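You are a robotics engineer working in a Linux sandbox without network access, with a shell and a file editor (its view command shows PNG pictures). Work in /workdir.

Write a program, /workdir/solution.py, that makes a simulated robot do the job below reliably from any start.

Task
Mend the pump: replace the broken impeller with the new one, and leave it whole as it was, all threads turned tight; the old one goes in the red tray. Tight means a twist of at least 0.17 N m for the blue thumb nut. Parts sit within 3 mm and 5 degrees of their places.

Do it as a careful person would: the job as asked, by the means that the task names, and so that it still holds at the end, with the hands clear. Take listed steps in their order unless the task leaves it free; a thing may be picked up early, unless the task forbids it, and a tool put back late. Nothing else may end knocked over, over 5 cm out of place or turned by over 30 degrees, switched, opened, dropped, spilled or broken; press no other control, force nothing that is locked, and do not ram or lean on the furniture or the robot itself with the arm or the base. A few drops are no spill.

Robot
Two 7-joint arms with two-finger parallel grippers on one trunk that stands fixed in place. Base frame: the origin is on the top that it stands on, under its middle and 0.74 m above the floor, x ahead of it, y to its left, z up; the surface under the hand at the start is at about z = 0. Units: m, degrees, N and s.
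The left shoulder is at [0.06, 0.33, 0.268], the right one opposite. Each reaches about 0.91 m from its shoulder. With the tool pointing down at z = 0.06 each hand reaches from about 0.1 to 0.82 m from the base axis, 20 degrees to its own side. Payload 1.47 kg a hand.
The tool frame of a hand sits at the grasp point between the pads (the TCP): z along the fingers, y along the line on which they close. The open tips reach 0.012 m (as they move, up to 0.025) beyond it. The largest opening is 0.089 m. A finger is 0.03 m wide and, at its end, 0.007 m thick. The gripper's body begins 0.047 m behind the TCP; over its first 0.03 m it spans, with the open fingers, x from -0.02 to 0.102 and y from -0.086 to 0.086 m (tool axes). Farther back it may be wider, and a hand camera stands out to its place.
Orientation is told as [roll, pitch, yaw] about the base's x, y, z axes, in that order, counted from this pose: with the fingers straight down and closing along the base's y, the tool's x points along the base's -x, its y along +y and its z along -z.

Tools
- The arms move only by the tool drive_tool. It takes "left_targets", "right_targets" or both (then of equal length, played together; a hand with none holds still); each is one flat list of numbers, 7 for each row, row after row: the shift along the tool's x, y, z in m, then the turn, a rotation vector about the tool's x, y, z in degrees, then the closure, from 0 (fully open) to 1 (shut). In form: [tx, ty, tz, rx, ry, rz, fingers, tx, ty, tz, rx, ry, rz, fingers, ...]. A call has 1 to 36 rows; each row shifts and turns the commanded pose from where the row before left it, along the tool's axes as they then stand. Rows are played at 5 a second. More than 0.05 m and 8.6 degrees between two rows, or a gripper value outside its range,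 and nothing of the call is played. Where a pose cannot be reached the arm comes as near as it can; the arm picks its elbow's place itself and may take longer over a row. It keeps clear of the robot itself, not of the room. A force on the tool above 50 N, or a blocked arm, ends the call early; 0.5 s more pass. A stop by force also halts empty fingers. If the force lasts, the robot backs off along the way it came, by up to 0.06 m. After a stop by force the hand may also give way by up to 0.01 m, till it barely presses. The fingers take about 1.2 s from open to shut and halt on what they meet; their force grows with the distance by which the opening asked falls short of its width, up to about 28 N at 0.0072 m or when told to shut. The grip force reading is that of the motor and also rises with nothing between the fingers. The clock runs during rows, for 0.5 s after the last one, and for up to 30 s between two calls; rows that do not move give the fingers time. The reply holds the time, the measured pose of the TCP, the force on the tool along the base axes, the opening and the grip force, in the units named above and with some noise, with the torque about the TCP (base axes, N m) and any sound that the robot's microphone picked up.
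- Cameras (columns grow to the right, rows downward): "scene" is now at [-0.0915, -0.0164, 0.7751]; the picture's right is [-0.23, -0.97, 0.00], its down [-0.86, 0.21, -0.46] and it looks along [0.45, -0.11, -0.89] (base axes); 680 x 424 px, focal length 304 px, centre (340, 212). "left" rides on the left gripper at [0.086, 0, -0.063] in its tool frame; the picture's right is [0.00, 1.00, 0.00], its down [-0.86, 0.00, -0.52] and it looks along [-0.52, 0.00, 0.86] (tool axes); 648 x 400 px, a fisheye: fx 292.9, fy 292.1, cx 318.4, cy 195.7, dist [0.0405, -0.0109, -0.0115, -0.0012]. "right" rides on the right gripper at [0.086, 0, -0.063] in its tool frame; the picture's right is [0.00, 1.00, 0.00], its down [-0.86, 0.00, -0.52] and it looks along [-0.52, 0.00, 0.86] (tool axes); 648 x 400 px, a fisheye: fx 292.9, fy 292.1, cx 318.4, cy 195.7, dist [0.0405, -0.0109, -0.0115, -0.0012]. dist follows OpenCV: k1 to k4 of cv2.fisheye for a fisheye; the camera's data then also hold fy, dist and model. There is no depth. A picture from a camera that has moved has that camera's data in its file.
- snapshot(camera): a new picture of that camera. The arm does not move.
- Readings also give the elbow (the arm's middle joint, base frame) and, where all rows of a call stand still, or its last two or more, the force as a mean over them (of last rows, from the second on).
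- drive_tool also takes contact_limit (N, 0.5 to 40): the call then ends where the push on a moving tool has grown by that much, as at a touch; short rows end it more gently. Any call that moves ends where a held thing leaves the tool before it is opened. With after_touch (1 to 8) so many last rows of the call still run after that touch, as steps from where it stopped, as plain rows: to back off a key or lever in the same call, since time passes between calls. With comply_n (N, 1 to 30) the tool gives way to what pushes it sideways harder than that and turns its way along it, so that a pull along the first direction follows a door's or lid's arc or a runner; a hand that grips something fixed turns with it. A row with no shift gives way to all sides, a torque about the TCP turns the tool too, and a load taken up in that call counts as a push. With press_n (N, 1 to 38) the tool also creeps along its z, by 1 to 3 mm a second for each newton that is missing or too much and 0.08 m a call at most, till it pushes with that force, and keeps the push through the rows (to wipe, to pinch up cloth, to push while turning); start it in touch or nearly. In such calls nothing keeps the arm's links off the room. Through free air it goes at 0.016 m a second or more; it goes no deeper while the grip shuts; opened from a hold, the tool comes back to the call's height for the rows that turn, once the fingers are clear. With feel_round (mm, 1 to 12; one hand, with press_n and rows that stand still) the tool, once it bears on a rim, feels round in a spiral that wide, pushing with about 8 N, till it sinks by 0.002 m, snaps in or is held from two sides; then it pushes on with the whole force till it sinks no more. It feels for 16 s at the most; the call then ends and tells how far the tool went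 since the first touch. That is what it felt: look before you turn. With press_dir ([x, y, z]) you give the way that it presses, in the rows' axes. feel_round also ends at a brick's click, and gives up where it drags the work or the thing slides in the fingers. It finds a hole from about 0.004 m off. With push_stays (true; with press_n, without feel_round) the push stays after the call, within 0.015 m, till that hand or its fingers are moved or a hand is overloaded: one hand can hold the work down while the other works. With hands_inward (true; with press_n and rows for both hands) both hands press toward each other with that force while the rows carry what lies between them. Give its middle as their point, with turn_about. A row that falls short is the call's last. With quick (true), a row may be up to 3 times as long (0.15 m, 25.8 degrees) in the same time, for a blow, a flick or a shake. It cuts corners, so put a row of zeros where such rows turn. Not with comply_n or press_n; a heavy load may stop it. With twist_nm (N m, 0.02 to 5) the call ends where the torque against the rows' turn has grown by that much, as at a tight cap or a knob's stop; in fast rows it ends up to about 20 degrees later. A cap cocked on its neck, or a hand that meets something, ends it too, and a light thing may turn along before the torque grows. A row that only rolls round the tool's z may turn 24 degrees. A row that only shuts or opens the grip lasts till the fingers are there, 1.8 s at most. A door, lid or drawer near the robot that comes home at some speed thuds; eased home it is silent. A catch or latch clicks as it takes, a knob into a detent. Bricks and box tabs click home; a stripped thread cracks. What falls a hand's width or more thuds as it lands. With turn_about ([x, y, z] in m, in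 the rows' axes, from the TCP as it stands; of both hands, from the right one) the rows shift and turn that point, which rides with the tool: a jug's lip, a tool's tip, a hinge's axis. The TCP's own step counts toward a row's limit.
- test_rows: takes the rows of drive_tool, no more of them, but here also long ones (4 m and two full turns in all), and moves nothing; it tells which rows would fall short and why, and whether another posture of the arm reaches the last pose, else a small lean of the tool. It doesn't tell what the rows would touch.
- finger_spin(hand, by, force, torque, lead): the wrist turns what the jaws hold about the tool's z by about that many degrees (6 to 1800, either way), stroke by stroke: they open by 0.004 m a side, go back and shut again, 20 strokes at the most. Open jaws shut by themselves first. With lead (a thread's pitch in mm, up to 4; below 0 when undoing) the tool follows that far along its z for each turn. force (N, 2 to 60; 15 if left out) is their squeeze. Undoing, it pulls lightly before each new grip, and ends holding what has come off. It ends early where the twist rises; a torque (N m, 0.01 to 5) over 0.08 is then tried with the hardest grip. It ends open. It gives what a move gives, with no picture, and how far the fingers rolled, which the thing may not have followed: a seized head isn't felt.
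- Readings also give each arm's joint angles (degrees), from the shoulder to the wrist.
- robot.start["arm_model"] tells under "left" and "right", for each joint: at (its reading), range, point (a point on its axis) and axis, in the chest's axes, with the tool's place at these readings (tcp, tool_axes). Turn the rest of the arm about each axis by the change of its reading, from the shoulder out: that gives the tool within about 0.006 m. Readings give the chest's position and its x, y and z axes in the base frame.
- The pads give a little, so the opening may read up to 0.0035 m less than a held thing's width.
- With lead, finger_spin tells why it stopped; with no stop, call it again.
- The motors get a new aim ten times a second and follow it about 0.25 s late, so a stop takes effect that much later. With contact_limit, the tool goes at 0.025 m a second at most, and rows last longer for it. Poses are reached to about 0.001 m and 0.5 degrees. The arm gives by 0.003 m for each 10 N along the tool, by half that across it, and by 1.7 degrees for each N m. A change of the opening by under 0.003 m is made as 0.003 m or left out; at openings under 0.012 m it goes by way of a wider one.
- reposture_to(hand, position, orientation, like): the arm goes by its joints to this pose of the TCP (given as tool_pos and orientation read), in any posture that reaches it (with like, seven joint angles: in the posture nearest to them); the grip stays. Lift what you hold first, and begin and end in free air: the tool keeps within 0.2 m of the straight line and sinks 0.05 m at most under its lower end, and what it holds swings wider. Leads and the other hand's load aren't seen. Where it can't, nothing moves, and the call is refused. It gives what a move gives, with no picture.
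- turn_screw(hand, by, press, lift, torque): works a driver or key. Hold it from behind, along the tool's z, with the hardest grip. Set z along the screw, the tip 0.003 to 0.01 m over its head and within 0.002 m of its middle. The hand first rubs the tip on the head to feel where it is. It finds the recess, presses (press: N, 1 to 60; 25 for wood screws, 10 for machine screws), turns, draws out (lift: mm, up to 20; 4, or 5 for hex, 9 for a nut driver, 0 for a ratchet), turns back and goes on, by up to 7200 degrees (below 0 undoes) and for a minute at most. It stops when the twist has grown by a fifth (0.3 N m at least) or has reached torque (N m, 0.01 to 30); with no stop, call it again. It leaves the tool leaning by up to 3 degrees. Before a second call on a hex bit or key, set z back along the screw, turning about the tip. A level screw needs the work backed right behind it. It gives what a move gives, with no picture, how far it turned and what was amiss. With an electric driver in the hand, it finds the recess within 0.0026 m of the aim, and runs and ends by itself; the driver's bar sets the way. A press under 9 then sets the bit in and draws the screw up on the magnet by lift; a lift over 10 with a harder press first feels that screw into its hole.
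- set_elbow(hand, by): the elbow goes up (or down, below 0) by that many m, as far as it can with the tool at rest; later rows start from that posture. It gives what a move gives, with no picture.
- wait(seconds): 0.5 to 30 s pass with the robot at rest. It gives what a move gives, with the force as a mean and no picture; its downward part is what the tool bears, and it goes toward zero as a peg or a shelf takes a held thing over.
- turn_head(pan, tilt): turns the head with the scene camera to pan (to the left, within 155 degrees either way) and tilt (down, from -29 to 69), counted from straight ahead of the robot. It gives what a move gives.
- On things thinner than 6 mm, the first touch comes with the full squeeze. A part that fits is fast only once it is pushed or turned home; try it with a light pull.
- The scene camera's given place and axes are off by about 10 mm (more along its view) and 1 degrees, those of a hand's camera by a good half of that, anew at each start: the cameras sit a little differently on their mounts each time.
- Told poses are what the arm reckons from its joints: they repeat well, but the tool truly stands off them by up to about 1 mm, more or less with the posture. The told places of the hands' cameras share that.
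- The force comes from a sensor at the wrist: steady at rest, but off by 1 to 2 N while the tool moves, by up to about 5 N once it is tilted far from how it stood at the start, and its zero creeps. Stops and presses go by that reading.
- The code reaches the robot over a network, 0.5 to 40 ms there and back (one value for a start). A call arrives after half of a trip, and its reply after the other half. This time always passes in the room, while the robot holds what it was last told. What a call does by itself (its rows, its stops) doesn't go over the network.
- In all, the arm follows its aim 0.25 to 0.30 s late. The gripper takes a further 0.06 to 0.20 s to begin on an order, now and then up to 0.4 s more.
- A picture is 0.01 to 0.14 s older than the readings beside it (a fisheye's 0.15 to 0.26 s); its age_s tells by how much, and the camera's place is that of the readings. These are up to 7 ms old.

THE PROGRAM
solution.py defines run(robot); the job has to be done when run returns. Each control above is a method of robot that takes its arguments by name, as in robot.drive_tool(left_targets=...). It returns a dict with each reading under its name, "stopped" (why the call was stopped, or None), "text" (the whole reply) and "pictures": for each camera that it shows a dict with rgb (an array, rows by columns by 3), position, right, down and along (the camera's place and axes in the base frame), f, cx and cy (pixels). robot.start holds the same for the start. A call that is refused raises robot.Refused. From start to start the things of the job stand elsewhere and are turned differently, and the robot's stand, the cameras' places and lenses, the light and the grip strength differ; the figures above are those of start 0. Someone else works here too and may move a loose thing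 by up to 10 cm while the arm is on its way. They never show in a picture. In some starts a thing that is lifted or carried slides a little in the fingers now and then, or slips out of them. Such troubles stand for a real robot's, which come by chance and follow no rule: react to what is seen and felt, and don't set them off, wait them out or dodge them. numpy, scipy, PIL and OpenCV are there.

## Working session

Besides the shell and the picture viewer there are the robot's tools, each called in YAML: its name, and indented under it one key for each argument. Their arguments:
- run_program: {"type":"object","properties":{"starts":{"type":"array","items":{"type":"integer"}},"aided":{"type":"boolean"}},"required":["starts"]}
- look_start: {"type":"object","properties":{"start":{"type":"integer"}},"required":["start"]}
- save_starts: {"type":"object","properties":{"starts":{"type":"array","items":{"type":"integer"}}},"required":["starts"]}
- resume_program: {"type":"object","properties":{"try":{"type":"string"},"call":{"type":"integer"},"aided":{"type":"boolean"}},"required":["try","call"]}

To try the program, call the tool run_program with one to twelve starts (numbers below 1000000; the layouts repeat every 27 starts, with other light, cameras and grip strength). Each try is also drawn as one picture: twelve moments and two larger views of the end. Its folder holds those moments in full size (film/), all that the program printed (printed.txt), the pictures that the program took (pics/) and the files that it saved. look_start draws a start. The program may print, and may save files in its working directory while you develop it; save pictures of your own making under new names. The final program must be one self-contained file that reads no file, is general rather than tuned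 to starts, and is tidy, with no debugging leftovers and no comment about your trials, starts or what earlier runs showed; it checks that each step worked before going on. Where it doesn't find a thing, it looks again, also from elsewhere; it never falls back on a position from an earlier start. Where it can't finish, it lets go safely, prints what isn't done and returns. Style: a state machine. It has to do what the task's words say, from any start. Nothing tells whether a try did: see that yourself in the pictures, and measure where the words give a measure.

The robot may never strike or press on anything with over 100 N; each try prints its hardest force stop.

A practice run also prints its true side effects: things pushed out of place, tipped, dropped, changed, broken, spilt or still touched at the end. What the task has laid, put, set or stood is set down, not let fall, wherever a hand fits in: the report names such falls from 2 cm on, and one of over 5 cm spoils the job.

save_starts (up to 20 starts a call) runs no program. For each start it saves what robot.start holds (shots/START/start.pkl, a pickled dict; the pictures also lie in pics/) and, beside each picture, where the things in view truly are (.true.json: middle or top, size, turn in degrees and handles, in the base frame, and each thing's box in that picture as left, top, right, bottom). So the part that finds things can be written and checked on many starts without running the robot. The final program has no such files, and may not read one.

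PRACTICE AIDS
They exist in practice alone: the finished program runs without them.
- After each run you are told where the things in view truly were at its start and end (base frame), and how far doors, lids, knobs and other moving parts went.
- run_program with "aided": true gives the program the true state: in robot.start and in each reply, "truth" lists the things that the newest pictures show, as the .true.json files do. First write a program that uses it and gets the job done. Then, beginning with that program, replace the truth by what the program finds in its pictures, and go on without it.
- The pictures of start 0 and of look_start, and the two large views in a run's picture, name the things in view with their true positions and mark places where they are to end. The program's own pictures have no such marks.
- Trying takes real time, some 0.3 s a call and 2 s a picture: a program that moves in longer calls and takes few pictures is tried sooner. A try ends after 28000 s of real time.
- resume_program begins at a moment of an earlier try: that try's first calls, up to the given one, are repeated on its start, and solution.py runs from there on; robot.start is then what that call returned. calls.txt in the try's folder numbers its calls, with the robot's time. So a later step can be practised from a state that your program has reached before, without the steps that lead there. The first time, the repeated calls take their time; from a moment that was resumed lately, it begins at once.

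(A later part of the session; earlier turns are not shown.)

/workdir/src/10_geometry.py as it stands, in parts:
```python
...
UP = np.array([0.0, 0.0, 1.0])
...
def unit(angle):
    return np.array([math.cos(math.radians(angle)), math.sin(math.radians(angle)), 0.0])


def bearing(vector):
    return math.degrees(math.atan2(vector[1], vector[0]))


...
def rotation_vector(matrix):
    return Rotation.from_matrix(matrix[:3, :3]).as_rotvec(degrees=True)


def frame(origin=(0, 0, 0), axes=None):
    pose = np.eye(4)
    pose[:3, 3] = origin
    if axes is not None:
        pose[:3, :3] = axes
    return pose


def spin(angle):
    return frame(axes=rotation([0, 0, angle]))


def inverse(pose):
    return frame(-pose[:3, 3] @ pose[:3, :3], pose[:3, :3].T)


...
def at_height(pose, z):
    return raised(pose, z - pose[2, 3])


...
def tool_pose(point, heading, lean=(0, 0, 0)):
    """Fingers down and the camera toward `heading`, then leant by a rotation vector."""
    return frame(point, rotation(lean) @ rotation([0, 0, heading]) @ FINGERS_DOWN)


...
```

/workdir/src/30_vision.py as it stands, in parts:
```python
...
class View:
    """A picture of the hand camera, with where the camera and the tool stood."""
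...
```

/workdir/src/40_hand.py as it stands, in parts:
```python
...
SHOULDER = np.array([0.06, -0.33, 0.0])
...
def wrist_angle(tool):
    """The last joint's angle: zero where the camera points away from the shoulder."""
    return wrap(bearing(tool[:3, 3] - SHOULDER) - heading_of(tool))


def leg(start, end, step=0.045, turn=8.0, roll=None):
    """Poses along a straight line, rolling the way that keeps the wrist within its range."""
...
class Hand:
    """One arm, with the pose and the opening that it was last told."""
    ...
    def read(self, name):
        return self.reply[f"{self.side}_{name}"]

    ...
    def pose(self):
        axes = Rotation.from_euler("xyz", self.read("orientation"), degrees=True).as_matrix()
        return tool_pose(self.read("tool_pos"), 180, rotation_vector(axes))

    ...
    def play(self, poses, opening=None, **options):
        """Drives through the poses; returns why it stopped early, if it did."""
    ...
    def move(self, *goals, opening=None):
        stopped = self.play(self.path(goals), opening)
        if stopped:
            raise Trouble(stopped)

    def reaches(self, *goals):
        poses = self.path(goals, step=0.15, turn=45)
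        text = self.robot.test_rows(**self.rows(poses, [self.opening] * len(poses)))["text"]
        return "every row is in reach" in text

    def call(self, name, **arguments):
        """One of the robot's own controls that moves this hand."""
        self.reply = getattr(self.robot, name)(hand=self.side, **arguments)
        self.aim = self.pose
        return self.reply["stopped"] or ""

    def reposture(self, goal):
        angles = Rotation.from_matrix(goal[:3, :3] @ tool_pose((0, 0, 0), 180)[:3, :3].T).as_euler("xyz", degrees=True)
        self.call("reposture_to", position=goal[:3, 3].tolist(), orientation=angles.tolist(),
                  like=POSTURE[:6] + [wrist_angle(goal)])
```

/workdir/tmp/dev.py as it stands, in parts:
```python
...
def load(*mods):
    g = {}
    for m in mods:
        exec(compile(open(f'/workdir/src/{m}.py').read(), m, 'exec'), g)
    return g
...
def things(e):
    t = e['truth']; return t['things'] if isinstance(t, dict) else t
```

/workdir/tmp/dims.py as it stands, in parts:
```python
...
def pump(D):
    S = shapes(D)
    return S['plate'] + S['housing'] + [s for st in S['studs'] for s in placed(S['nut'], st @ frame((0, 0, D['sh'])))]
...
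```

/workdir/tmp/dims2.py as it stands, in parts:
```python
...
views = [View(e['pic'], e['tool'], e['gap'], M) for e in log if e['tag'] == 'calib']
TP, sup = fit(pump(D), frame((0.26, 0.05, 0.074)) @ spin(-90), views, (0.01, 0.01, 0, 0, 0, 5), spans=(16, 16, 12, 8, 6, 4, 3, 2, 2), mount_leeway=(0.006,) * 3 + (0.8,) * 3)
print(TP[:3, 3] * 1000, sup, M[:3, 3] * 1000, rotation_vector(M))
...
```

View /workdir/tmp/a.png

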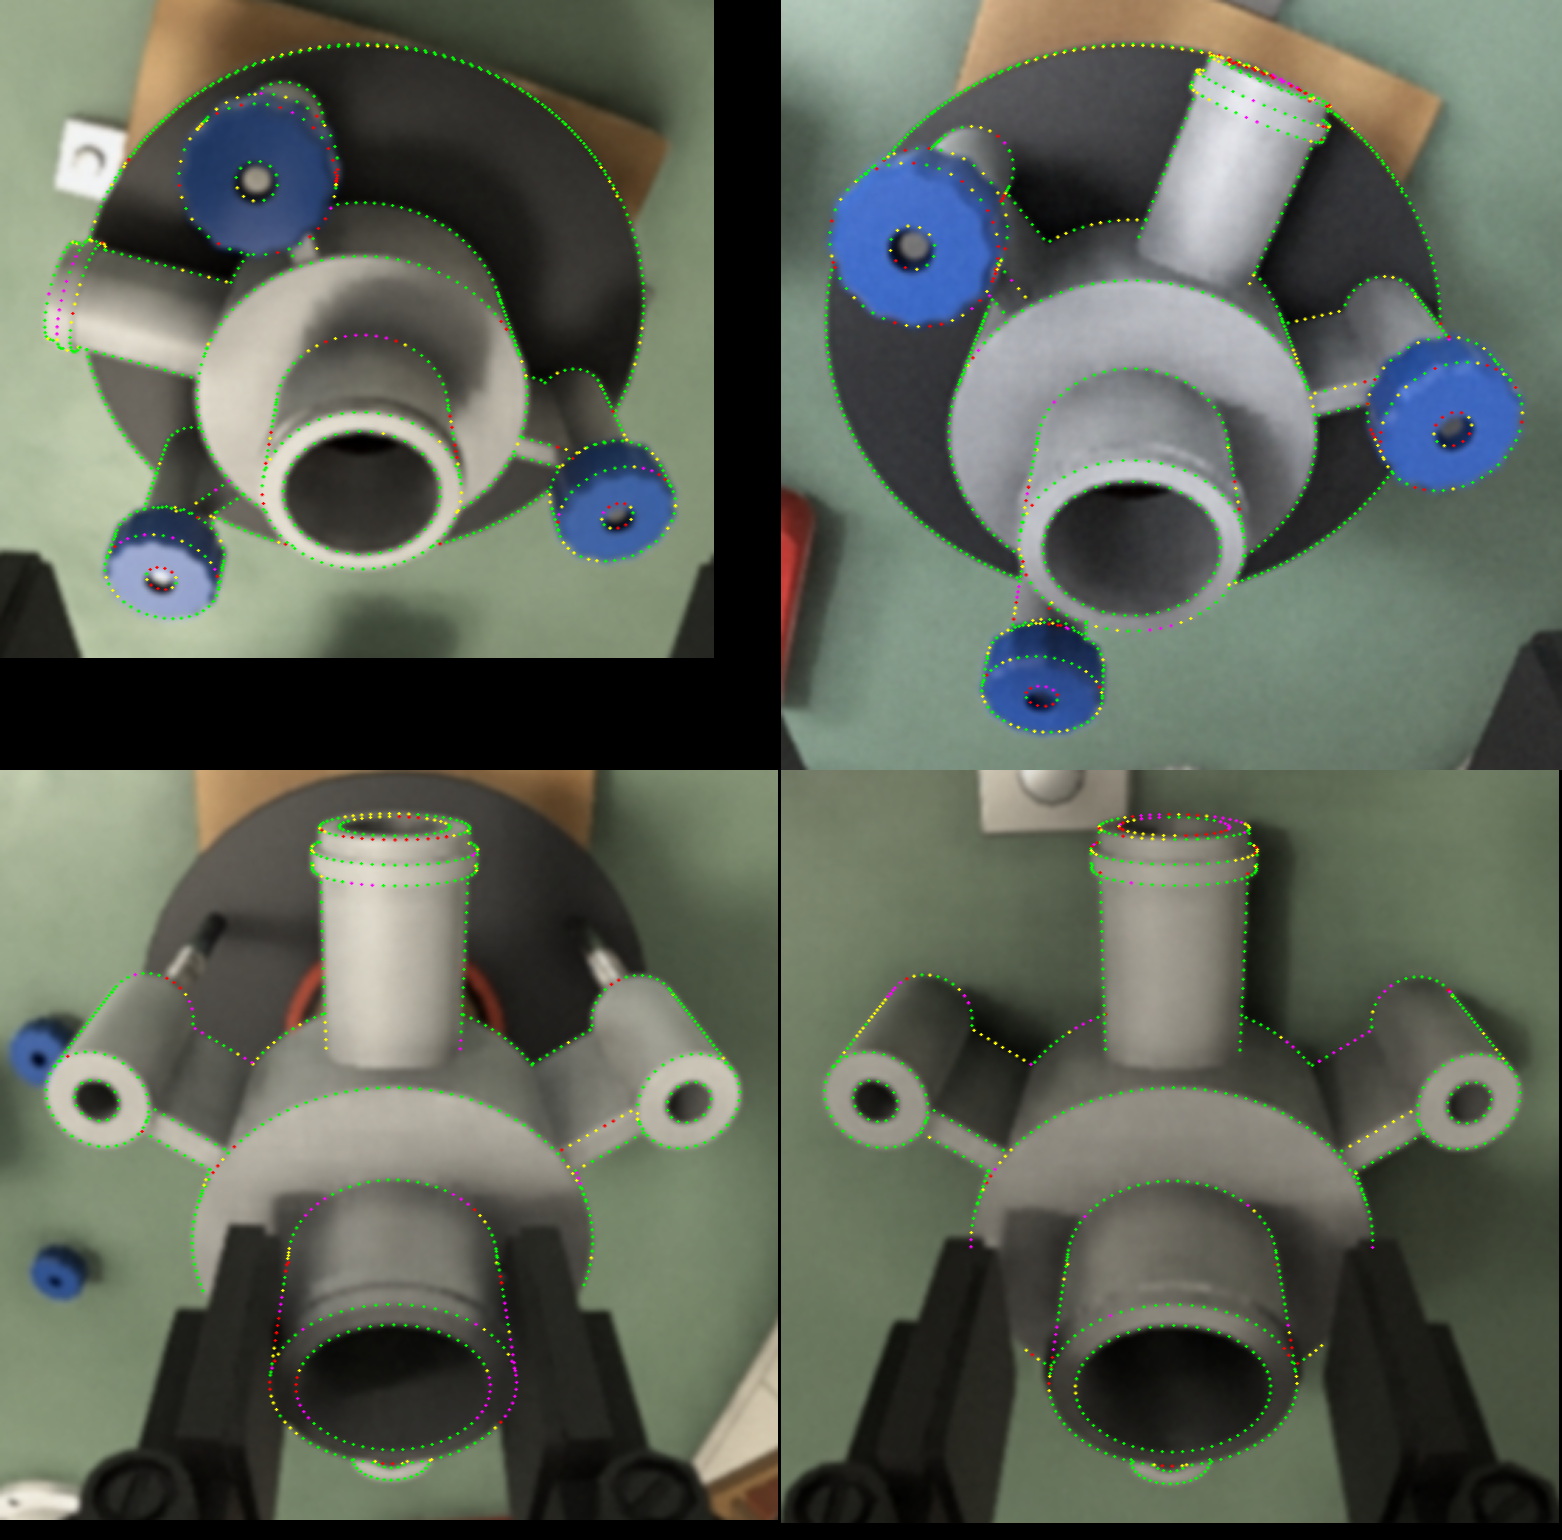

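```bash
cd /workdir && python3 - <<'EOF'
import re
s = open('src/10_geometry.py').read()
s = s.replace('''def inverse(pose):
    return frame(-pose[:3, 3] @ pose[:3, :3], pose[:3, :3].T)
''', '''def inverse(pose):
    return np.linalg.inv(pose)
''')
open('src/10_geometry.py', 'w').write(s)
EOF
cd tmp && sed -i 's/spans=(16, 16, 12, 8, 6, 4, 3, 2, 2)/spans=(16, 16, 16,16, 12, 12, 8, 8, 8, 6,6,6, 4,4,4, 3,3,3, 2, 2)/' dims2.py && time python3 dims2.py | grep -v '^[0-9]* support' | sed 's/np.float64//g'
```

```text
[261.68  50.84  74.  ] 0.6685428 [ 2.48  2.09 -4.72] [-0.49 -0.58  1.04]
{'bx0': (-44.84), 'bx1': (75.4), 'by': (60.47), 'bz': (-64.15)}
sd {'bx0': (0.15), 'bx1': (0.13), 'by': (0.08), 'bz': (0.29)}
{'gr': (27.23), 'gb': (24.12), 'gh': (3.88), 'tr': (2.9), 'th': (43.62), 'dr': (21.11), 'dh': (3.94), 'hr': (8.0), 'hh': (23.85), 'hb': (3.15), 'bx0': (-44.12), 'bx1': (75.65), 'by': (60.1), 'bz': (-62.86)}
sd {'gr': (0.03), 'gb': (0.03), 'gh': (0.08), 'tr': (0.03), 'th': (0.15), 'dr': (0.04), 'dh': (0.11), 'hr': (0.05), 'hh': (0.12), 'hb': (0.08), 'bx0': (0.25), 'bx1': (0.16), 'by': (0.1), 'bz': (0.41)}
297 [ 354.92 -226.98   -0.53] 0.7511183
299 [ 354.11 -227.79   -0.07] 0.8049131
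301 [ 354.5  -227.79   -0.62] 0.7845509
303 [ 354.5  -228.19   -0.24] 0.78281313
306 [ 354.71 -227.96   -0.59] 0.66390187
{'dr': (21.31), 'dh': (2.37), 'hr': (8.14), 'hh': (22.73), 'hb': (3.21), 'vr': (21.26), 'vt': (1.2), 'vh': (14.42)}
sd {'dr': (0.06), 'dh': (0.22), 'hr': (0.04), 'hh': (0.18), 'hb': (0.08), 'vr': (0.07), 'vt': (0.03), 'vh': (0.21)}
real	0m12.461s
user	0m12.877s
sys	0m0.128s
```

View /workdir/tmp/a.png

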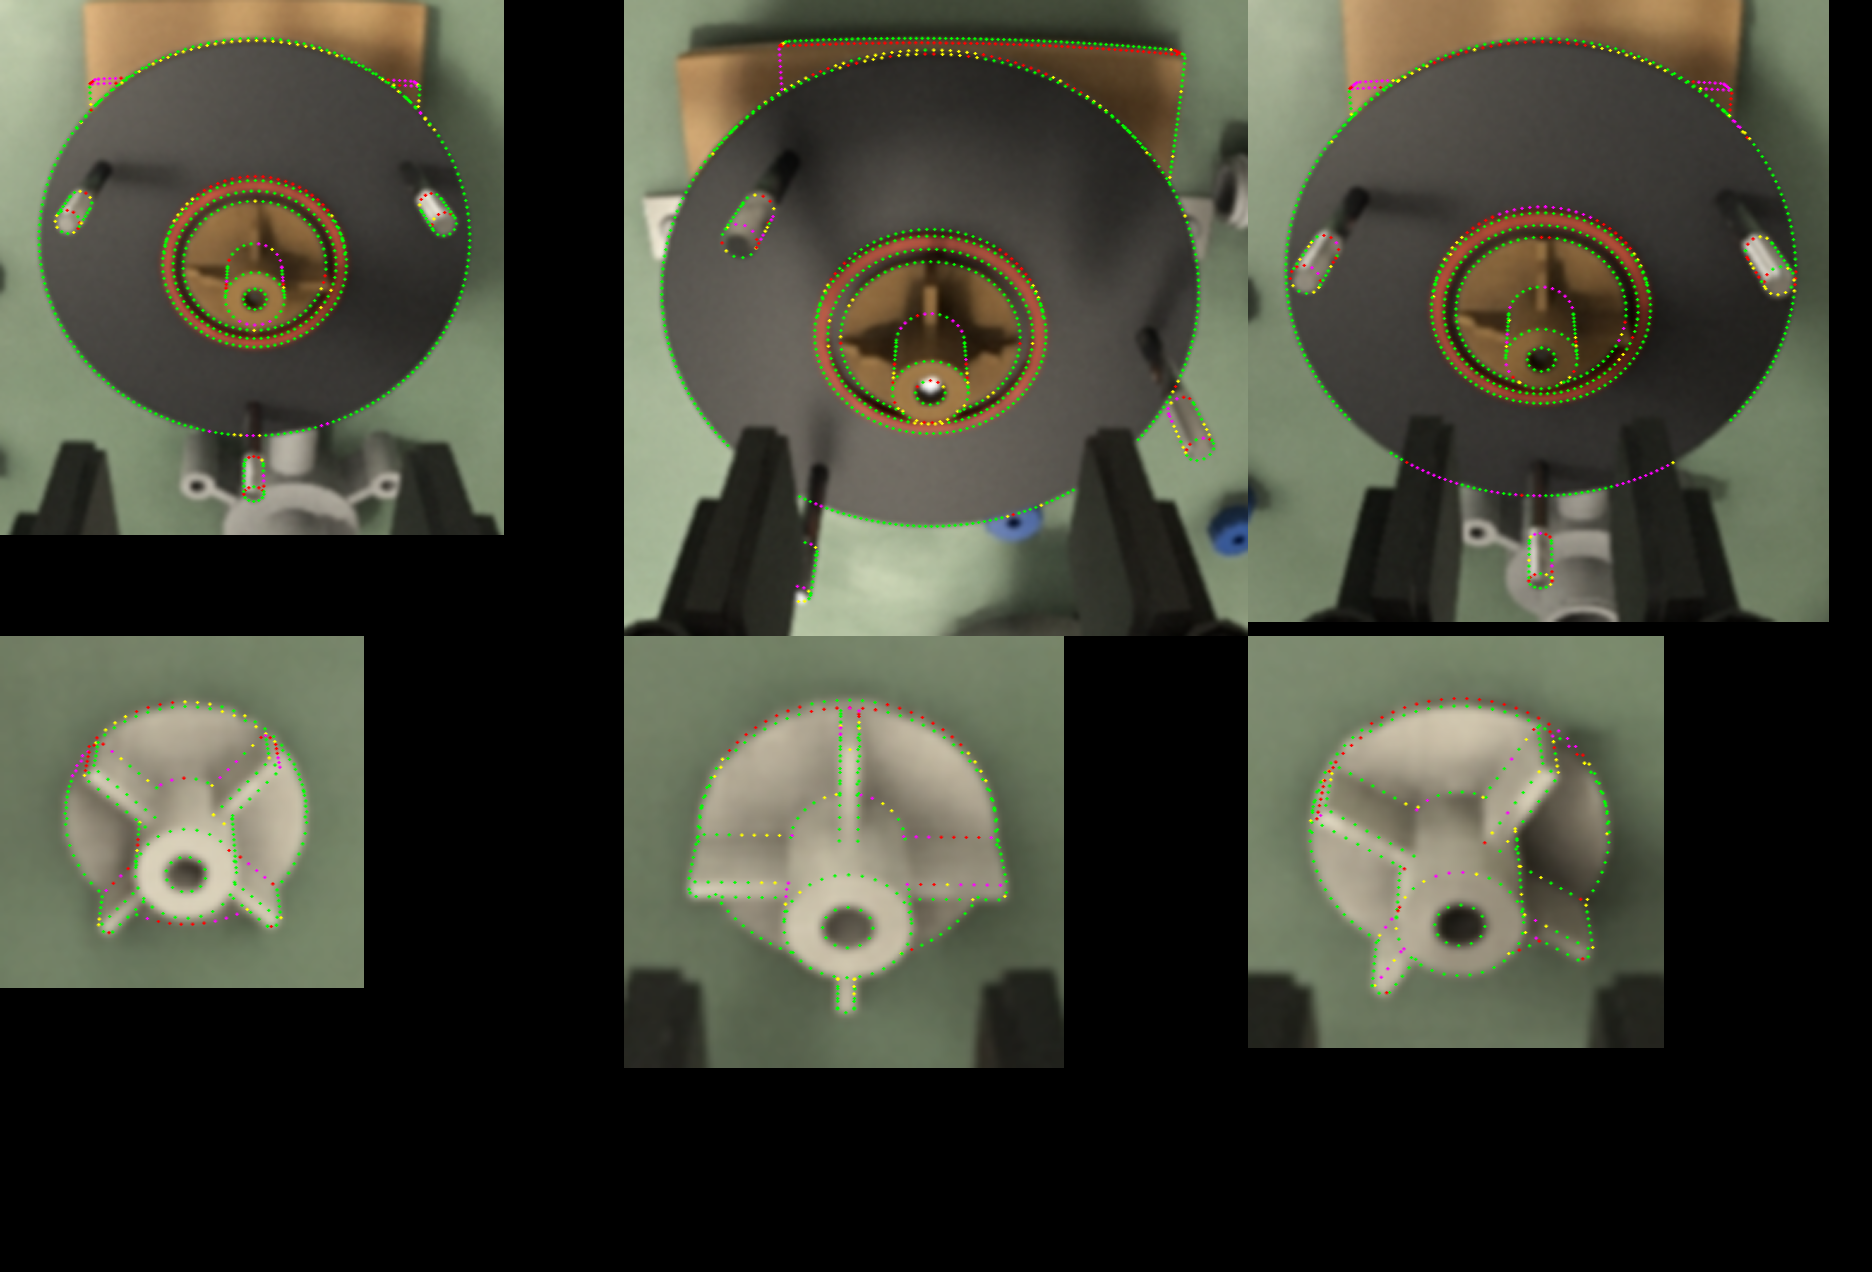

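```bash
cd /workdir/tmp && cat > t2.py <<'EOF'
from dims import *
D1 = pickle.load(open('D.pkl', 'rb'))
NOM = frame((0.086, 0, -0.063), Rotation.from_matrix(np.array([[0, 1, 0], [-0.856, 0, -0.517], [-0.517, 0, 0.856]]).T).as_matrix())
for st in [0, 3, 15, 21]:
    log = pickle.load(open(f'/workdir/runs/015_start{st}/log.pkl', 'rb'))
    hs = [o for e in log for o in things(e) if o['name'] == 'pump housing'][0]
    c = np.array(hs['centre']) + 0.003 * unit(hs['yaw']); c[2] = 0.074
    for mode, sc in ((0, 1), (0, 0.99), (0, 0.98), (1, 0.99)):
        D = {k: v * (sc if k != 'A' else 1) for k, v in D1.items()}
        M = np.eye(4)
        views = [View(e['pic'], e['tool'], e['gap'], M) for e in log if e['tag'] == 'calib']
        if mode:
            for v in views: v.told = v.tool @ NOM
        T = frame(c) @ spin(hs['yaw'])
        T, sup = fit(pump(D), T, views, (0.01, 0.01, 0, 0, 0, 5), spans=(16, 16, 12, 8, 6, 4, 3, 2, 2, 2, 2), mount_leeway=(0.006,) * 3 + (0.8,) * 3)
        fits = [fit(pump(D), T, [v], (0.01, 0.01, 0.01, 0, 0, 5), spans=(4, 3, 2, 2)) for v in views]
        per = np.array([[*((f[0] - T)[:3, 3] * 1000), bearing(f[0][:, 0]) - bearing(T[:, 0]), f[1]] for f in fits])
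        print(st, mode, sc, 'pos', T[:3, 3] * 1000, 'yaw %.2f' % bearing(T[:, 0]), 'sup %.3f' % sup, 'mount', M[:3, 3] * 1000, rotation_vector(M), 'sd', per.std(0)[:4], per[:, 4].mean().round(3))
        if st in (0, 15) and sc == 0.99: print(per.T)
EOF
python3 t2.py
```

```text
0 0 1 pos [261.67  50.85  74.  ] yaw -91.50 sup 0.669 mount [ 2.44  2.07 -4.73] [-0.5  -0.57  1.02] sd [0.52 0.44 0.4  0.12] 0.857
0 0 0.99 pos [261.67  50.83  74.  ] yaw -91.53 sup 0.662 mount [ 2.47  2.16 -2.75] [-0.41 -0.58  1.03] sd [0.53 0.42 0.48 0.12] 0.853
[[ 0.2  -0.44 -0.13  1.11  0.62 -0.43 -0.08]
 [ 0.16 -0.47  0.27 -0.86  0.22 -0.6  -0.07]
 [ 0.35 -0.1  -0.02  0.68 -0.15  0.55 -0.83]
 [-0.01  0.13 -0.01 -0.16 -0.15 -0.07  0.17]
 [ 0.85  0.82  0.89  0.84  0.86  0.9   0.82]]
0 0 0.98 pos [261.67  50.81  74.  ] yaw -91.60 sup 0.649 mount [ 2.53  2.23 -0.79] [-0.33 -0.61  1.09] sd [0.53 0.4  0.6  0.11] 0.85
0 1 0.99 pos [260.16  50.19  74.  ] yaw -92.63 sup 0.644 mount [ 4.3   1.98 -3.04] [-0.48 -1.25  1.92] sd [0.53 0.42 0.44 0.13] 0.851
[[ 0.26 -0.49 -0.2   1.08  0.55 -0.23 -0.38]
 [ 0.19 -0.82  0.29 -0.58  0.14 -0.63 -0.17]
 [ 0.32  0.02  0.01  0.71 -0.43  0.61 -0.52]
 [ 0.01  0.14  0.04 -0.14 -0.14 -0.05  0.21]
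 [ 0.85  0.82  0.87  0.84  0.86  0.89  0.82]]
3 0 1 pos [149.89 -64.99  74.  ] yaw -47.35 sup 0.820 mount [ 4.91 -1.73  0.33] [ 0.06 -0.76  1.85] sd [0.13 0.28 0.2  0.09] 0.85
3 0 0.99 pos [149.89 -65.    74.  ] yaw -47.31 sup 0.813 mount [ 4.77 -1.61  2.28] [ 0.15 -0.73  1.82] sd [0.12 0.27 0.22 0.09] 0.849
3 0 0.98 pos [149.89 -65.02  74.  ] yaw -47.29 sup 0.803 mount [ 4.66 -1.5   4.23] [ 0.24 -0.71  1.82] sd [0.11 0.25 0.37 0.08] 0.844
3 1 0.99 pos [148.57 -63.66  74.  ] yaw -46.37 sup 0.824 mount [ 3.26 -2.3   1.96] [-0.03 -0.22  1.01] sd [0.14 0.22 0.21 0.11] 0.852
15 0 1 pos [209.51   1.75  74.  ] yaw -87.34 sup 0.723 mount [-3.03 -1.7  14.23] [ 0.1   0.88 -1.99] sd [0.3  0.32 0.61 0.12] 0.875
15 0 0.99 pos [209.5    1.75  74.  ] yaw -87.06 sup 0.703 mount [-3.39 -1.64 16.07] [ 0.17  1.03 -2.22] sd [0.29 0.32 0.76 0.12] 0.875
[[ 0.29  0.31  0.04 -0.02  0.06  0.14 -0.64]
 [ 0.78 -0.08 -0.22  0.   -0.05  0.02 -0.25]
 [-0.09  0.91  0.07  0.32 -0.64  1.72 -0.43]
 [-0.24 -0.01  0.14 -0.19 -0.03 -0.07  0.03]
 [ 0.85  0.89  0.89  0.87  0.86  0.91  0.84]]
15 0 0.98 pos [209.49   1.74  74.  ] yaw -86.83 sup 0.684 mount [-3.67 -1.56 17.86] [ 0.24  1.15 -2.41] sd [0.29 0.32 0.92 0.12] 0.875
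15 1 0.99 pos [209.99   0.34  74.  ] yaw -86.04 sup 0.729 mount [-5.   -1.75 15.71] [ 0.16  1.64 -3.05] sd [0.33 0.28 0.81 0.14] 0.876
[[ 0.1   0.37  0.12 -0.17  0.08 -0.02 -0.77]
 [ 0.58 -0.12 -0.26  0.16 -0.19  0.22 -0.13]
 [-0.14  0.97 -0.11  0.56 -0.5   1.86 -0.51]
 [-0.25 -0.02  0.16 -0.23  0.04 -0.08  0.04]
 [ 0.86  0.9   0.89  0.87  0.86  0.91  0.85]]
21 0 1 pos [209.62 -51.32  74.  ] yaw -89.83 sup 0.792 mount [-0.98  1.7  -3.01] [-0.18  0.34 -0.22] sd [0.18 0.17 0.74 0.22] 0.871
21 0 0.99 pos [209.63 -51.31  74.  ] yaw -89.89 sup 0.788 mount [-0.88  1.76 -1.  ] [-0.1   0.3  -0.17] sd [0.17 0.17 0.83 0.22] 0.869
21 0 0.98 pos [209.63 -51.31  74.  ] yaw -89.97 sup 0.776 mount [-0.76  1.82  1.01] [-0.02  0.26 -0.11] sd [0.17 0.17 0.96 0.22] 0.867
21 1 0.99 pos [210.11 -49.91  74.  ] yaw -90.68 sup 0.771 mount [ 0.73  1.81 -1.08] [-0.07 -0.22  0.45] sd [0.18 0.29 0.84 0.25] 0.868
```

```bash
cd /workdir && cat > body.py <<'EOF'
import pickle
def run(robot):
    left, hand = Hand(robot, 'left'), Hand(robot, 'right')
    log = []
    def look(tag):
        hand.reply = robot.wait(seconds=0.5)
        r = robot.snapshot(camera='right')
        log.append(dict(tag=tag, pic=r['pictures']['right'], tool=hand.pose, gap=hand.gap, truth=r.get('truth'), j=hand.read('joint angles')))
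    def show(tag):
        print(tag, hand.reply['time'], np.round(hand.read('joint angles')).astype(int).tolist(), round(wrist_angle(hand.pose)))
    up = at_height(left.aim, max(left.aim[2, 3], 0.38))
    goal = tool_pose((0.26, 0.30, 0.50), 180)
    try:
        print(left.play(leg(left.aim, up, roll=0) + leg(up, goal, roll=0)))
    except Trouble as e: print(e, left.reply['text'][:300])
    print('left', left.read('tool_pos'), left.read('joint angles'))
    up = at_height(hand.aim, max(hand.aim[2, 3], 0.38))
    hand.play(leg(hand.aim, up, roll=0) + leg(up, tool_pose((0.36, -0.33, 0.40), 180), roll=0))
    hand.reposture(tool_pose((0.36, -0.38, 0.38), 0))
    for x, y, h in [(0.36, -0.38, 0), (0.36, -0.14, 0), (0.30, 0.06, 40)]:
        hand.move(tool_pose((x, y, 0.36), h))
        look('survey')
    th = {}
    for e in log:
        t = e['truth']; t = t['things'] if isinstance(t, dict) else t
        for o in t:
            if 'centre' in o: th[o['name']] = o
    hs = th['pump housing']; yaw = hs['yaw']
    c = np.array(hs['centre']) + 0.003 * unit(yaw); c[2] = 0
    rad = bearing(c - SHOULDER)
    hand.move(tool_pose(c + 0.34 * UP, rad))
    bad = []
    for k, (w, side, z) in enumerate([(-120, 0.04, 0.2), (-60, -0.05, 0.17), (0, 0.05, 0.2), (0, -0.05, 0.17), (60, 0.05, 0.17), (120, -0.04, 0.2), (120, 0.04, 0.17)]):
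        g = tool_pose(c + side * unit(rad - w + 90) + z * UP, rad - w)
        if hand.reaches(g):
            hand.move(g); look('calib')
        else:
            bad.append(w)
    show('calib')
    p = hand.pose
    hand.call('set_elbow', by=0.3); show('elbow'); print((hand.pose - p)[:3, 3], hand.reply['text'][:0])
    look('calib2')
    print('bad', bad)
    hand.move(tool_pose(c + 0.3 * UP, rad))
    t = np.array(th['red tray']['centre']); t[2] = 0
    rad = bearing(t - SHOULDER)
    hand.move(tool_pose(t + 0.3 * UP, rad))
    hand.call('set_elbow', by=0.3); show('elbow')
    print([w for w in range(-150, 151, 30) if hand.reaches(tool_pose(t + 0.2 * UP, rad - w), tool_pose(t + 0.045 * UP, rad - w))])
    pickle.dump(log, open('log.pkl', 'wb'))
EOF
cat src/10_geometry.py src/40_hand.py body.py > solution.py
```

```text
(no output)
```

run_program:
  starts: [0,2,4,7,10,15,21,17]
  aided: true

```text
start 0: the program ran to its end; ended at 50 s after 58 calls; force stops 0; side effects: none; picture: runs/016_start0/film.png
truly, at the start (base frame, m): new impeller middle [0.352, -0.229, 0.012], turned -42.0 degrees; pump housing middle [0.26, 0.053, 0.103], turned -90.0 degrees; blue thumb nut middle [0.26, -0.003, 0.113], turned -90.0 degrees; blue thumb nut middle [0.303, 0.081, 0.113], turned -90.0 degrees; blue thumb nut middle [0.217, 0.08, 0.113], turned -90.0 degrees; broken impeller middle [0.26, 0.05, 0.086], turned -90.0 degrees; red tray inside top [0.317, -0.353, 0.004], turned -84.0 degrees; pump leaflet middle [0.526, -0.242, 0.133], turned -98.0 degrees; red tray middle [0.317, -0.353, 0.013], turned -84.0 degrees
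truly, at the end (base frame, m): new impeller middle [0.352, -0.229, 0.012], turned -42.0 degrees; pump housing middle [0.26, 0.053, 0.103], turned -90.0 degrees; blue thumb nut middle [0.26, -0.003, 0.113], turned -90.0 degrees; blue thumb nut middle [0.303, 0.081, 0.113], turned -90.0 degrees; blue thumb nut middle [0.217, 0.08, 0.113], turned -90.0 degrees; broken impeller middle [0.26, 0.05, 0.086], turned -90.0 degrees; red tray inside top [0.317, -0.353, 0.004], turned -84.0 degrees; red tray middle [0.317, -0.353, 0.013], turned -84.0 degrees; pump leaflet middle [0.526, -0.242, 0.133], turned -98.0 degrees
None
left [0.2594, 0.2999, 0.4996] [43.5, -42.8, -13.8, 103.5, -10.4, 118.0, -151.5]
calib 40.1 [53, 3, 7, 124, -1, 53, 118] 117
elbow 41.1 [53, 3, 7, 124, -1, 53, 118] 117
[1.e-04 0.e+00 0.e+00] 
bad []
elbow 50.0 [-2, -44, -2, 142, -2, 83, 2] 0
[-150, -120, -90, -60, -30, 0, 30, 60, 90, 120, 150]

start 2: the program crashed; ended at 48 s after 45 calls; force stops 0; side effects: none; picture: runs/016_start2/film.png
truly, at the start (base frame, m): new impeller middle [0.256, 0.027, 0.012], turned -135.0 degrees; pump housing middle [0.16, 0.003, 0.103], turned -90.0 degrees; blue thumb nut middle [0.16, -0.053, 0.113], turned -90.0 degrees; blue thumb nut middle [0.203, 0.03, 0.113], turned -90.0 degrees; blue thumb nut middle [0.117, 0.03, 0.113], turned -90.0 degrees; broken impeller middle [0.16, 0.0, 0.086], turned -90.0 degrees; red tray inside top [0.055, -0.185, 0.004], turned -106.0 degrees; pump leaflet middle [0.416, -0.275, 0.133], turned -87.0 degrees; pencil case middle [0.486, 0.425, 0.03], turned -83.0 degrees
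truly, at the end (base frame, m): new impeller middle [0.256, 0.027, 0.012], turned -135.0 degrees; pump housing middle [0.16, 0.003, 0.103], turned -90.0 degrees; blue thumb nut middle [0.16, -0.053, 0.113], turned -90.0 degrees; blue thumb nut middle [0.203, 0.03, 0.113], turned -90.0 degrees; blue thumb nut middle [0.117, 0.03, 0.113], turned -90.0 degrees; broken impeller middle [0.16, 0.0, 0.086], turned -90.0 degrees; red tray inside top [0.055, -0.185, 0.004], turned -106.0 degrees; red tray middle [0.055, -0.185, 0.013], turned -106.0 degrees; pump leaflet middle [0.416, -0.275, 0.133], turned -87.0 degrees
None
left [0.2597, 0.3004, 0.5006] [49.6, -43.8, -15.8, 103.0, -12.4, 118.9, -147.9]
calib 41.9 [41, -15, 28, 141, 8, 53, 110] 117
elbow 42.7 [41, -15, 28, 141, 8, 53, 110] 117
[0. 0. 0.] 
bad []
Traceback (most recent call last):
  File "solution.py", line 305, in run
    t = np.array(th['red tray']['centre']); t[2] = 0
                 ~~^^^^^^^^^^^^
KeyError: 'red tray'

start 4: the program ran to its end; ended at 49 s after 58 calls; force stops 0; side effects: none; picture: runs/016_start4/film.png
truly, at the start (base frame, m): new impeller middle [0.315, 0.089, 0.012], turned -99.0 degrees; pump housing middle [0.21, 0.103, 0.103], turned -90.0 degrees; blue thumb nut middle [0.21, 0.047, 0.113], turned -90.0 degrees; blue thumb nut middle [0.253, 0.13, 0.113], turned -90.0 degrees; blue thumb nut middle [0.167, 0.13, 0.113], turned -90.0 degrees; red tray inside top [0.125, -0.139, 0.004], turned 19.0 degrees; pump leaflet middle [0.415, -0.201, 0.133], turned -99.0 degrees
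truly, at the end (base frame, m): new impeller middle [0.315, 0.089, 0.012], turned -99.0 degrees; pump housing middle [0.21, 0.103, 0.103], turned -90.0 degrees; blue thumb nut middle [0.21, 0.047, 0.113], turned -90.0 degrees; blue thumb nut middle [0.253, 0.13, 0.113], turned -90.0 degrees; blue thumb nut middle [0.167, 0.13, 0.113], turned -90.0 degrees; red tray inside top [0.125, -0.139, 0.004], turned 19.0 degrees; red tray middle [0.125, -0.139, 0.013], turned 19.0 degrees; pump leaflet middle [0.415, -0.201, 0.133], turned -99.0 degrees
None
left [0.2598, 0.2999, 0.5] [40.1, -42.2, -12.5, 103.5, -9.5, 117.6, -153.7]
calib 40.5 [63, 7, 6, 118, -1, 54, 118] 118
elbow 41.4 [63, 7, 6, 118, -1, 55, 118] 118
[0.e+00 1.e-04 0.e+00] 
bad []
elbow 48.8 [65, -57, 4, 147, 3, 90, -4] 0
[-150, -120, -90, -60, -30, 0, 30, 60, 90, 120, 150]

start 7: the program ran to its end; ended at 51 s after 58 calls; force stops 0; side effects: none; picture: runs/016_start7/film.png
truly, at the start (base frame, m): new impeller middle [0.355, -0.254, 0.012], turned 81.0 degrees; pump housing middle [0.147, -0.062, 0.103], turned -45.0 degrees; blue thumb nut middle [0.186, -0.101, 0.113], turned -45.0 degrees; blue thumb nut middle [0.158, -0.011, 0.113], turned -45.0 degrees; blue thumb nut middle [0.096, -0.073, 0.113], turned -45.0 degrees; broken impeller middle [0.148, -0.064, 0.086], turned -45.0 degrees; red tray inside top [0.403, -0.424, 0.004], turned -27.0 degrees; pump leaflet middle [0.538, -0.084, 0.133], turned -27.0 degrees; red tray middle [0.403, -0.424, 0.013], turned -27.0 degrees
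truly, at the end (base frame, m): new impeller middle [0.355, -0.254, 0.012], turned 81.0 degrees; pump housing middle [0.147, -0.062, 0.103], turned -45.0 degrees; blue thumb nut middle [0.186, -0.101, 0.113], turned -45.0 degrees; blue thumb nut middle [0.158, -0.011, 0.113], turned -45.0 degrees; blue thumb nut middle [0.096, -0.073, 0.113], turned -45.0 degrees; broken impeller middle [0.148, -0.064, 0.086], turned -45.0 degrees; red tray inside top [0.403, -0.424, 0.004], turned -27.0 degrees; red tray middle [0.403, -0.424, 0.013], turned -27.0 degrees; pump leaflet middle [0.538, -0.084, 0.133], turned -27.0 degrees
None
left [0.2605, 0.2999, 0.5009] [33.6, -41.0, -10.1, 103.2, -7.5, 117.2, -157.5]
calib 41.2 [35, -31, 32, 152, 19, 57, 101] 117
elbow 42.1 [45, -29, 22, 152, 12, 56, 106] 117
[ 1.e-04  0.e+00 -2.e-04] 
bad []
elbow 50.8 [16, -27, -25, 128, -11, 77, 11] 0
[-150, -120, -90, -60, -30, 0, 30, 60, 90, 120, 150]

start 10: the program crashed; ended at 47 s after 45 calls; force stops 0; side effects: none; picture: runs/016_start10/film.png
truly, at the start (base frame, m): new impeller middle [0.143, -0.219, 0.012], turned 12.0 degrees; pump housing middle [0.21, -0.047, 0.103], turned -90.0 degrees; blue thumb nut middle [0.21, -0.103, 0.113], turned -90.0 degrees; blue thumb nut middle [0.253, -0.02, 0.113], turned -90.0 degrees; blue thumb nut middle [0.167, -0.02, 0.113], turned -90.0 degrees; broken impeller middle [0.21, -0.05, 0.086], turned -90.0 degrees; red tray inside top [0.023, -0.156, 0.004], turned -87.0 degrees; pump leaflet middle [0.506, -0.205, 0.133], turned -101.0 degrees
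truly, at the end (base frame, m): new impeller middle [0.143, -0.219, 0.012], turned 12.0 degrees; pump housing middle [0.21, -0.047, 0.103], turned -90.0 degrees; blue thumb nut middle [0.21, -0.103, 0.113], turned -90.0 degrees; blue thumb nut middle [0.253, -0.02, 0.113], turned -90.0 degrees; blue thumb nut middle [0.167, -0.02, 0.113], turned -90.0 degrees; broken impeller middle [0.21, -0.05, 0.086], turned -90.0 degrees; red tray inside top [0.023, -0.156, 0.004], turned -87.0 degrees; red tray middle [0.023, -0.156, 0.013], turned -87.0 degrees; pump leaflet middle [0.506, -0.205, 0.133], turned -101.0 degrees
None
left [0.2609, 0.3, 0.4999] [26.0, -40.5, -7.2, 103.7, -5.3, 116.4, -161.8]
calib 40.9 [33, -20, 25, 145, 11, 54, 108] 117
elbow 41.8 [33, -20, 25, 145, 11, 54, 108] 117
[0. 0. 0.] 
bad []
Traceback (most recent call last):
  File "solution.py", line 305, in run
    t = np.array(th['red tray']['centre']); t[2] = 0
                 ~~^^^^^^^^^^^^
KeyError: 'red tray'

start 15: the program crashed; ended at 45 s after 45 calls; force stops 0; side effects: none; picture: runs/016_start15/film.png
truly, at the start (base frame, m): new impeller middle [0.322, -0.245, 0.012], turned 176.0 degrees; pump housing middle [0.21, 0.003, 0.103], turned -90.0 degrees; blue thumb nut middle [0.21, -0.053, 0.113], turned -90.0 degrees; blue thumb nut middle [0.253, 0.03, 0.113], turned -90.0 degrees; blue thumb nut middle [0.167, 0.03, 0.113], turned -90.0 degrees; broken impeller middle [0.21, 0.0, 0.086], turned -90.0 degrees; red tray inside top [0.083, -0.184, 0.004], turned -93.0 degrees; pump leaflet middle [0.548, -0.215, 0.133], turned -88.0 degrees
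truly, at the end (base frame, m): new impeller middle [0.322, -0.245, 0.012], turned 176.0 degrees; pump housing middle [0.21, 0.003, 0.103], turned -90.0 degrees; blue thumb nut middle [0.21, -0.053, 0.113], turned -90.0 degrees; blue thumb nut middle [0.253, 0.03, 0.113], turned -90.0 degrees; blue thumb nut middle [0.167, 0.03, 0.113], turned -90.0 degrees; broken impeller middle [0.21, 0.0, 0.086], turned -90.0 degrees; red tray inside top [0.083, -0.184, 0.004], turned -93.0 degrees; red tray middle [0.083, -0.184, 0.013], turned -93.0 degrees
None
left [0.2591, 0.2997, 0.5] [29.2, -40.9, -8.4, 103.6, -6.1, 116.8, -159.9]
calib 39.9 [42, -10, 20, 137, 5, 52, 113] 117
elbow 40.8 [42, -10, 20, 137, 5, 52, 113] 117
[0. 0. 0.] 
bad []
Traceback (most recent call last):
  File "solution.py", line 305, in run
    t = np.array(th['red tray']['centre']); t[2] = 0
                 ~~^^^^^^^^^^^^
KeyError: 'red tray'

start 21: the program ran to its end; ended at 51 s after 58 calls; force stops 0; side effects: none; picture: runs/016_start21/film.png
truly, at the start (base frame, m): new impeller middle [0.116, -0.073, 0.012], turned -103.0 degrees; pump housing middle [0.21, -0.047, 0.103], turned -90.0 degrees; blue thumb nut middle [0.21, -0.103, 0.113], turned -90.0 degrees; blue thumb nut middle [0.253, -0.02, 0.113], turned -90.0 degrees; blue thumb nut middle [0.167, -0.02, 0.113], turned -90.0 degrees; red tray inside top [0.177, -0.367, 0.004], turned 82.0 degrees; pump leaflet middle [0.484, -0.17, 0.133], turned -100.0 degrees; red tray middle [0.177, -0.367, 0.013], turned 82.0 degrees
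truly, at the end (base frame, m): new impeller middle [0.116, -0.073, 0.012], turned -103.0 degrees; pump housing middle [0.21, -0.047, 0.103], turned -90.0 degrees; blue thumb nut middle [0.21, -0.103, 0.113], turned -90.0 degrees; blue thumb nut middle [0.253, -0.02, 0.113], turned -90.0 degrees; blue thumb nut middle [0.167, -0.02, 0.113], turned -90.0 degrees; red tray inside top [0.177, -0.367, 0.004], turned 82.0 degrees; red tray middle [0.177, -0.367, 0.013], turned 82.0 degrees; pump leaflet middle [0.484, -0.17, 0.133], turned -100.0 degrees
None
left [0.2614, 0.2997, 0.4997] [24.5, -40.2, -6.6, 103.6, -4.7, 116.4, -162.7]
calib 40.8 [33, -20, 25, 146, 10, 54, 108] 117
elbow 41.6 [33, -20, 25, 146, 10, 54, 108] 117
[0. 0. 0.] 
bad []
elbow 51.0 [4, -76, -8, 152, -8, 104, 17] 0
[]

start 17: the program ran to its end; ended at 49 s after 58 calls; force stops 0; side effects: none; picture: runs/016_start17/film.png
truly, at the start (base frame, m): new impeller middle [0.172, 0.126, 0.012], turned -24.0 degrees; pump housing middle [0.26, 0.103, 0.103], turned -90.0 degrees; blue thumb nut middle [0.26, 0.047, 0.113], turned -90.0 degrees; blue thumb nut middle [0.303, 0.131, 0.113], turned -90.0 degrees; blue thumb nut middle [0.217, 0.13, 0.113], turned -90.0 degrees; broken impeller middle [0.26, 0.1, 0.086], turned -90.0 degrees; red tray inside top [0.243, -0.118, 0.004], turned 167.0 degrees; pump leaflet middle [0.523, -0.12, 0.133], turned -92.0 degrees; red tray middle [0.243, -0.118, 0.013], turned 167.0 degrees; pencil case middle [0.586, 0.525, 0.03], turned -83.0 degrees
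truly, at the end (base frame, m): new impeller middle [0.172, 0.126, 0.012], turned -24.0 degrees; pump housing middle [0.26, 0.103, 0.103], turned -90.0 degrees; blue thumb nut middle [0.26, 0.047, 0.113], turned -90.0 degrees; blue thumb nut middle [0.303, 0.131, 0.113], turned -90.0 degrees; blue thumb nut middle [0.217, 0.13, 0.113], turned -90.0 degrees; red tray inside top [0.243, -0.118, 0.004], turned 167.0 degrees; red tray middle [0.243, -0.118, 0.013], turned 167.0 degrees; pump leaflet middle [0.523, -0.12, 0.133], turned -92.0 degrees
None
left [0.2598, 0.2996, 0.5] [60.6, -46.0, -18.8, 102.6, -15.9, 120.7, -141.0]
calib 40.8 [59, 11, 4, 113, -1, 56, 119] 118
elbow 41.7 [59, 11, 4, 113, -1, 56, 119] 118
[0.     0.0001 0.    ] 
bad []
elbow 48.9 [52, -40, -2, 139, -2, 80, 1] -1
[-150, -120, -90, -60, -30, 0, 30, 60, 90, 120, 150]
```

```bash
cd /workdir/tmp && cat > t2.py <<'EOF'
from dims import *
D1 = pickle.load(open('D.pkl', 'rb'))
NOM = frame((0.086, 0, -0.063), Rotation.from_matrix(np.array([[0, 1, 0], [-0.856, 0, -0.517], [-0.517, 0, 0.856]]).T).as_matrix())
for st in [0, 4, 7, 21, 17]:
    log = pickle.load(open(f'/workdir/runs/016_start{st}/log.pkl', 'rb'))
    hs = [o for e in log for o in things(e) if o['name'] == 'pump housing'][0]
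    c = np.array(hs['centre']) + 0.003 * unit(hs['yaw']); c[2] = 0.074
    for mode, sc in ((0, 1.0), (0, 0.99), (1, 1.0), (1, 0.99)):
        D = {k: v * (sc if k != 'A' else 1) for k, v in D1.items()}
        M = np.eye(4)
        views = [View(e['pic'], e['tool'], e['gap'], M) for e in log if e['tag'] in ('calib', 'survey')]
        if mode:
            for v in views: v.told = v.tool @ NOM
        T = frame(c) @ spin(hs['yaw'])
        T, sup = fit(pump(D), T, views, (0.01, 0.01, 0, 0, 0, 5), spans=(16, 16, 12, 12, 8, 6, 4, 3, 2, 2, 2, 2), mount_leeway=(0.006,) * 3 + (0.8,) * 3)
        fits = [fit(pump(D), T, [v], (0.01, 0.01, 0.01, 0, 0, 5), spans=(4, 3, 2, 2)) for v in views[3:]]
        per = np.array([[*((f[0] - T)[:3, 3] * 1000), bearing(f[0][:, 0]) - bearing(T[:, 0]), f[1]] for f in fits])
        print(st, mode, sc, 'pos', T[:2, 3] * 1000, 'yaw %.2f' % bearing(T[:, 0]), 'sup %.3f' % sup, 'mount', M[:3, 3] * 1000, rotation_vector(M), 'sd', per.std(0)[:4], per[:, 4].mean().round(3))
EOF
python3 t2.py
```

```text
0 0 1.0 pos [261.64  50.9 ] yaw -90.02 sup 0.833 mount [-0.86  1.76 -4.93] [-0.54  0.5  -0.21] sd [0.11 0.18 0.11 0.04] 0.853
0 0 0.99 pos [261.73  50.93] yaw -90.03 sup 0.750 mount [-0.53  1.72 -3.67] [-0.5   0.42 -0.21] sd [0.43 0.56 0.12 0.03] 0.849
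0 1 1.0 pos [260.08  50.29] yaw -89.99 sup 0.833 mount [-0.87  1.88 -5.2 ] [-0.51  0.47 -0.2 ] sd [0.15 0.12 0.16 0.05] 0.854
0 1 0.99 pos [260.18  50.38] yaw -89.99 sup 0.764 mount [-0.63  1.89 -3.95] [-0.45  0.41 -0.2 ] sd [0.44 0.48 0.26 0.04] 0.852
4 0 1.0 pos [210.61  98.01] yaw -89.98 sup 0.824 mount [ 4.6   2.37 -2.07] [ 0.24  0.46 -0.39] sd [0.1  0.08 0.2  0.05] 0.844
4 0 0.99 pos [210.72  98.1 ] yaw -90.00 sup 0.758 mount [ 4.83  2.34 -0.81] [ 0.28  0.39 -0.38] sd [0.35 0.42 0.28 0.05] 0.844
4 1 1.0 pos [210.02  99.72] yaw -90.09 sup 0.827 mount [ 4.83  2.01 -2.27] [ 0.12  0.45 -0.32] sd [0.09 0.05 0.13 0.06] 0.846
4 1 0.99 pos [210.12  99.81] yaw -90.09 sup 0.761 mount [ 5.09  1.96 -0.99] [ 0.15  0.38 -0.32] sd [0.34 0.42 0.19 0.05] 0.847
7 0 1.0 pos [148.35 -64.65] yaw -45.02 sup 0.789 mount [-0.04 -2.67 -9.99] [ 0.24  1.   -0.51] sd [0.11 0.16 0.22 0.09] 0.814
7 0 0.99 pos [148.44 -64.53] yaw -45.03 sup 0.727 mount [ 0.16 -2.81 -8.69] [ 0.23  0.95 -0.5 ] sd [0.37 0.56 0.34 0.09] 0.813
7 1 1.0 pos [148.44 -63.64] yaw -45.06 sup 0.786 mount [ -0.13  -2.3  -10.08] [ 0.36  1.05 -0.44] sd [0.16 0.16 0.23 0.05] 0.815
7 1 0.99 pos [148.54 -63.52] yaw -45.08 sup 0.714 mount [ 0.03 -2.43 -8.81] [ 0.36  1.   -0.44] sd [0.44 0.56 0.33 0.05] 0.815
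21 0 1.0 pos [209.52 -51.06] yaw -90.06 sup 0.850 mount [-0.69  1.14 -3.05] [-0.34  0.23 -0.24] sd [0.1  0.14 0.27 0.05] 0.866
21 0 0.99 pos [209.61 -50.98] yaw -90.04 sup 0.788 mount [-0.6   1.14 -1.84] [-0.3   0.2  -0.26] sd [0.36 0.52 0.31 0.04] 0.866
21 1 1.0 pos [210.01 -49.76] yaw -90.06 sup 0.856 mount [-0.59  1.19 -3.32] [-0.32  0.2  -0.27] sd [0.09 0.09 0.15 0.04] 0.868
21 1 0.99 pos [210.14 -49.69] yaw -90.08 sup 0.805 mount [-0.46  1.15 -2.06] [-0.29  0.16 -0.28] sd [0.4  0.37 0.23 0.03] 0.867
17 0 1.0 pos [258.59  99.24] yaw -90.04 sup 0.864 mount [-3.92  6.02 -6.34] [-0.64  0.28  0.17] sd [0.14 0.09 0.08 0.04] 0.879
17 0 0.99 pos [258.72  99.32] yaw -90.02 sup 0.798 mount [-3.63  6.02 -5.1 ] [-0.59  0.2   0.16] sd [0.47 0.46 0.16 0.04] 0.877
17 1 1.0 pos [260. 100.] yaw -89.98 sup 0.862 mount [-4.24  5.63 -6.6 ] [-0.75  0.34  0.19] sd [0.12 0.13 0.12 0.04] 0.881
17 1 0.99 pos [260.12 100.07] yaw -89.97 sup 0.799 mount [-3.96  5.64 -5.36] [-0.69  0.27  0.18] sd [0.44 0.51 0.13 0.04] 0.88
```

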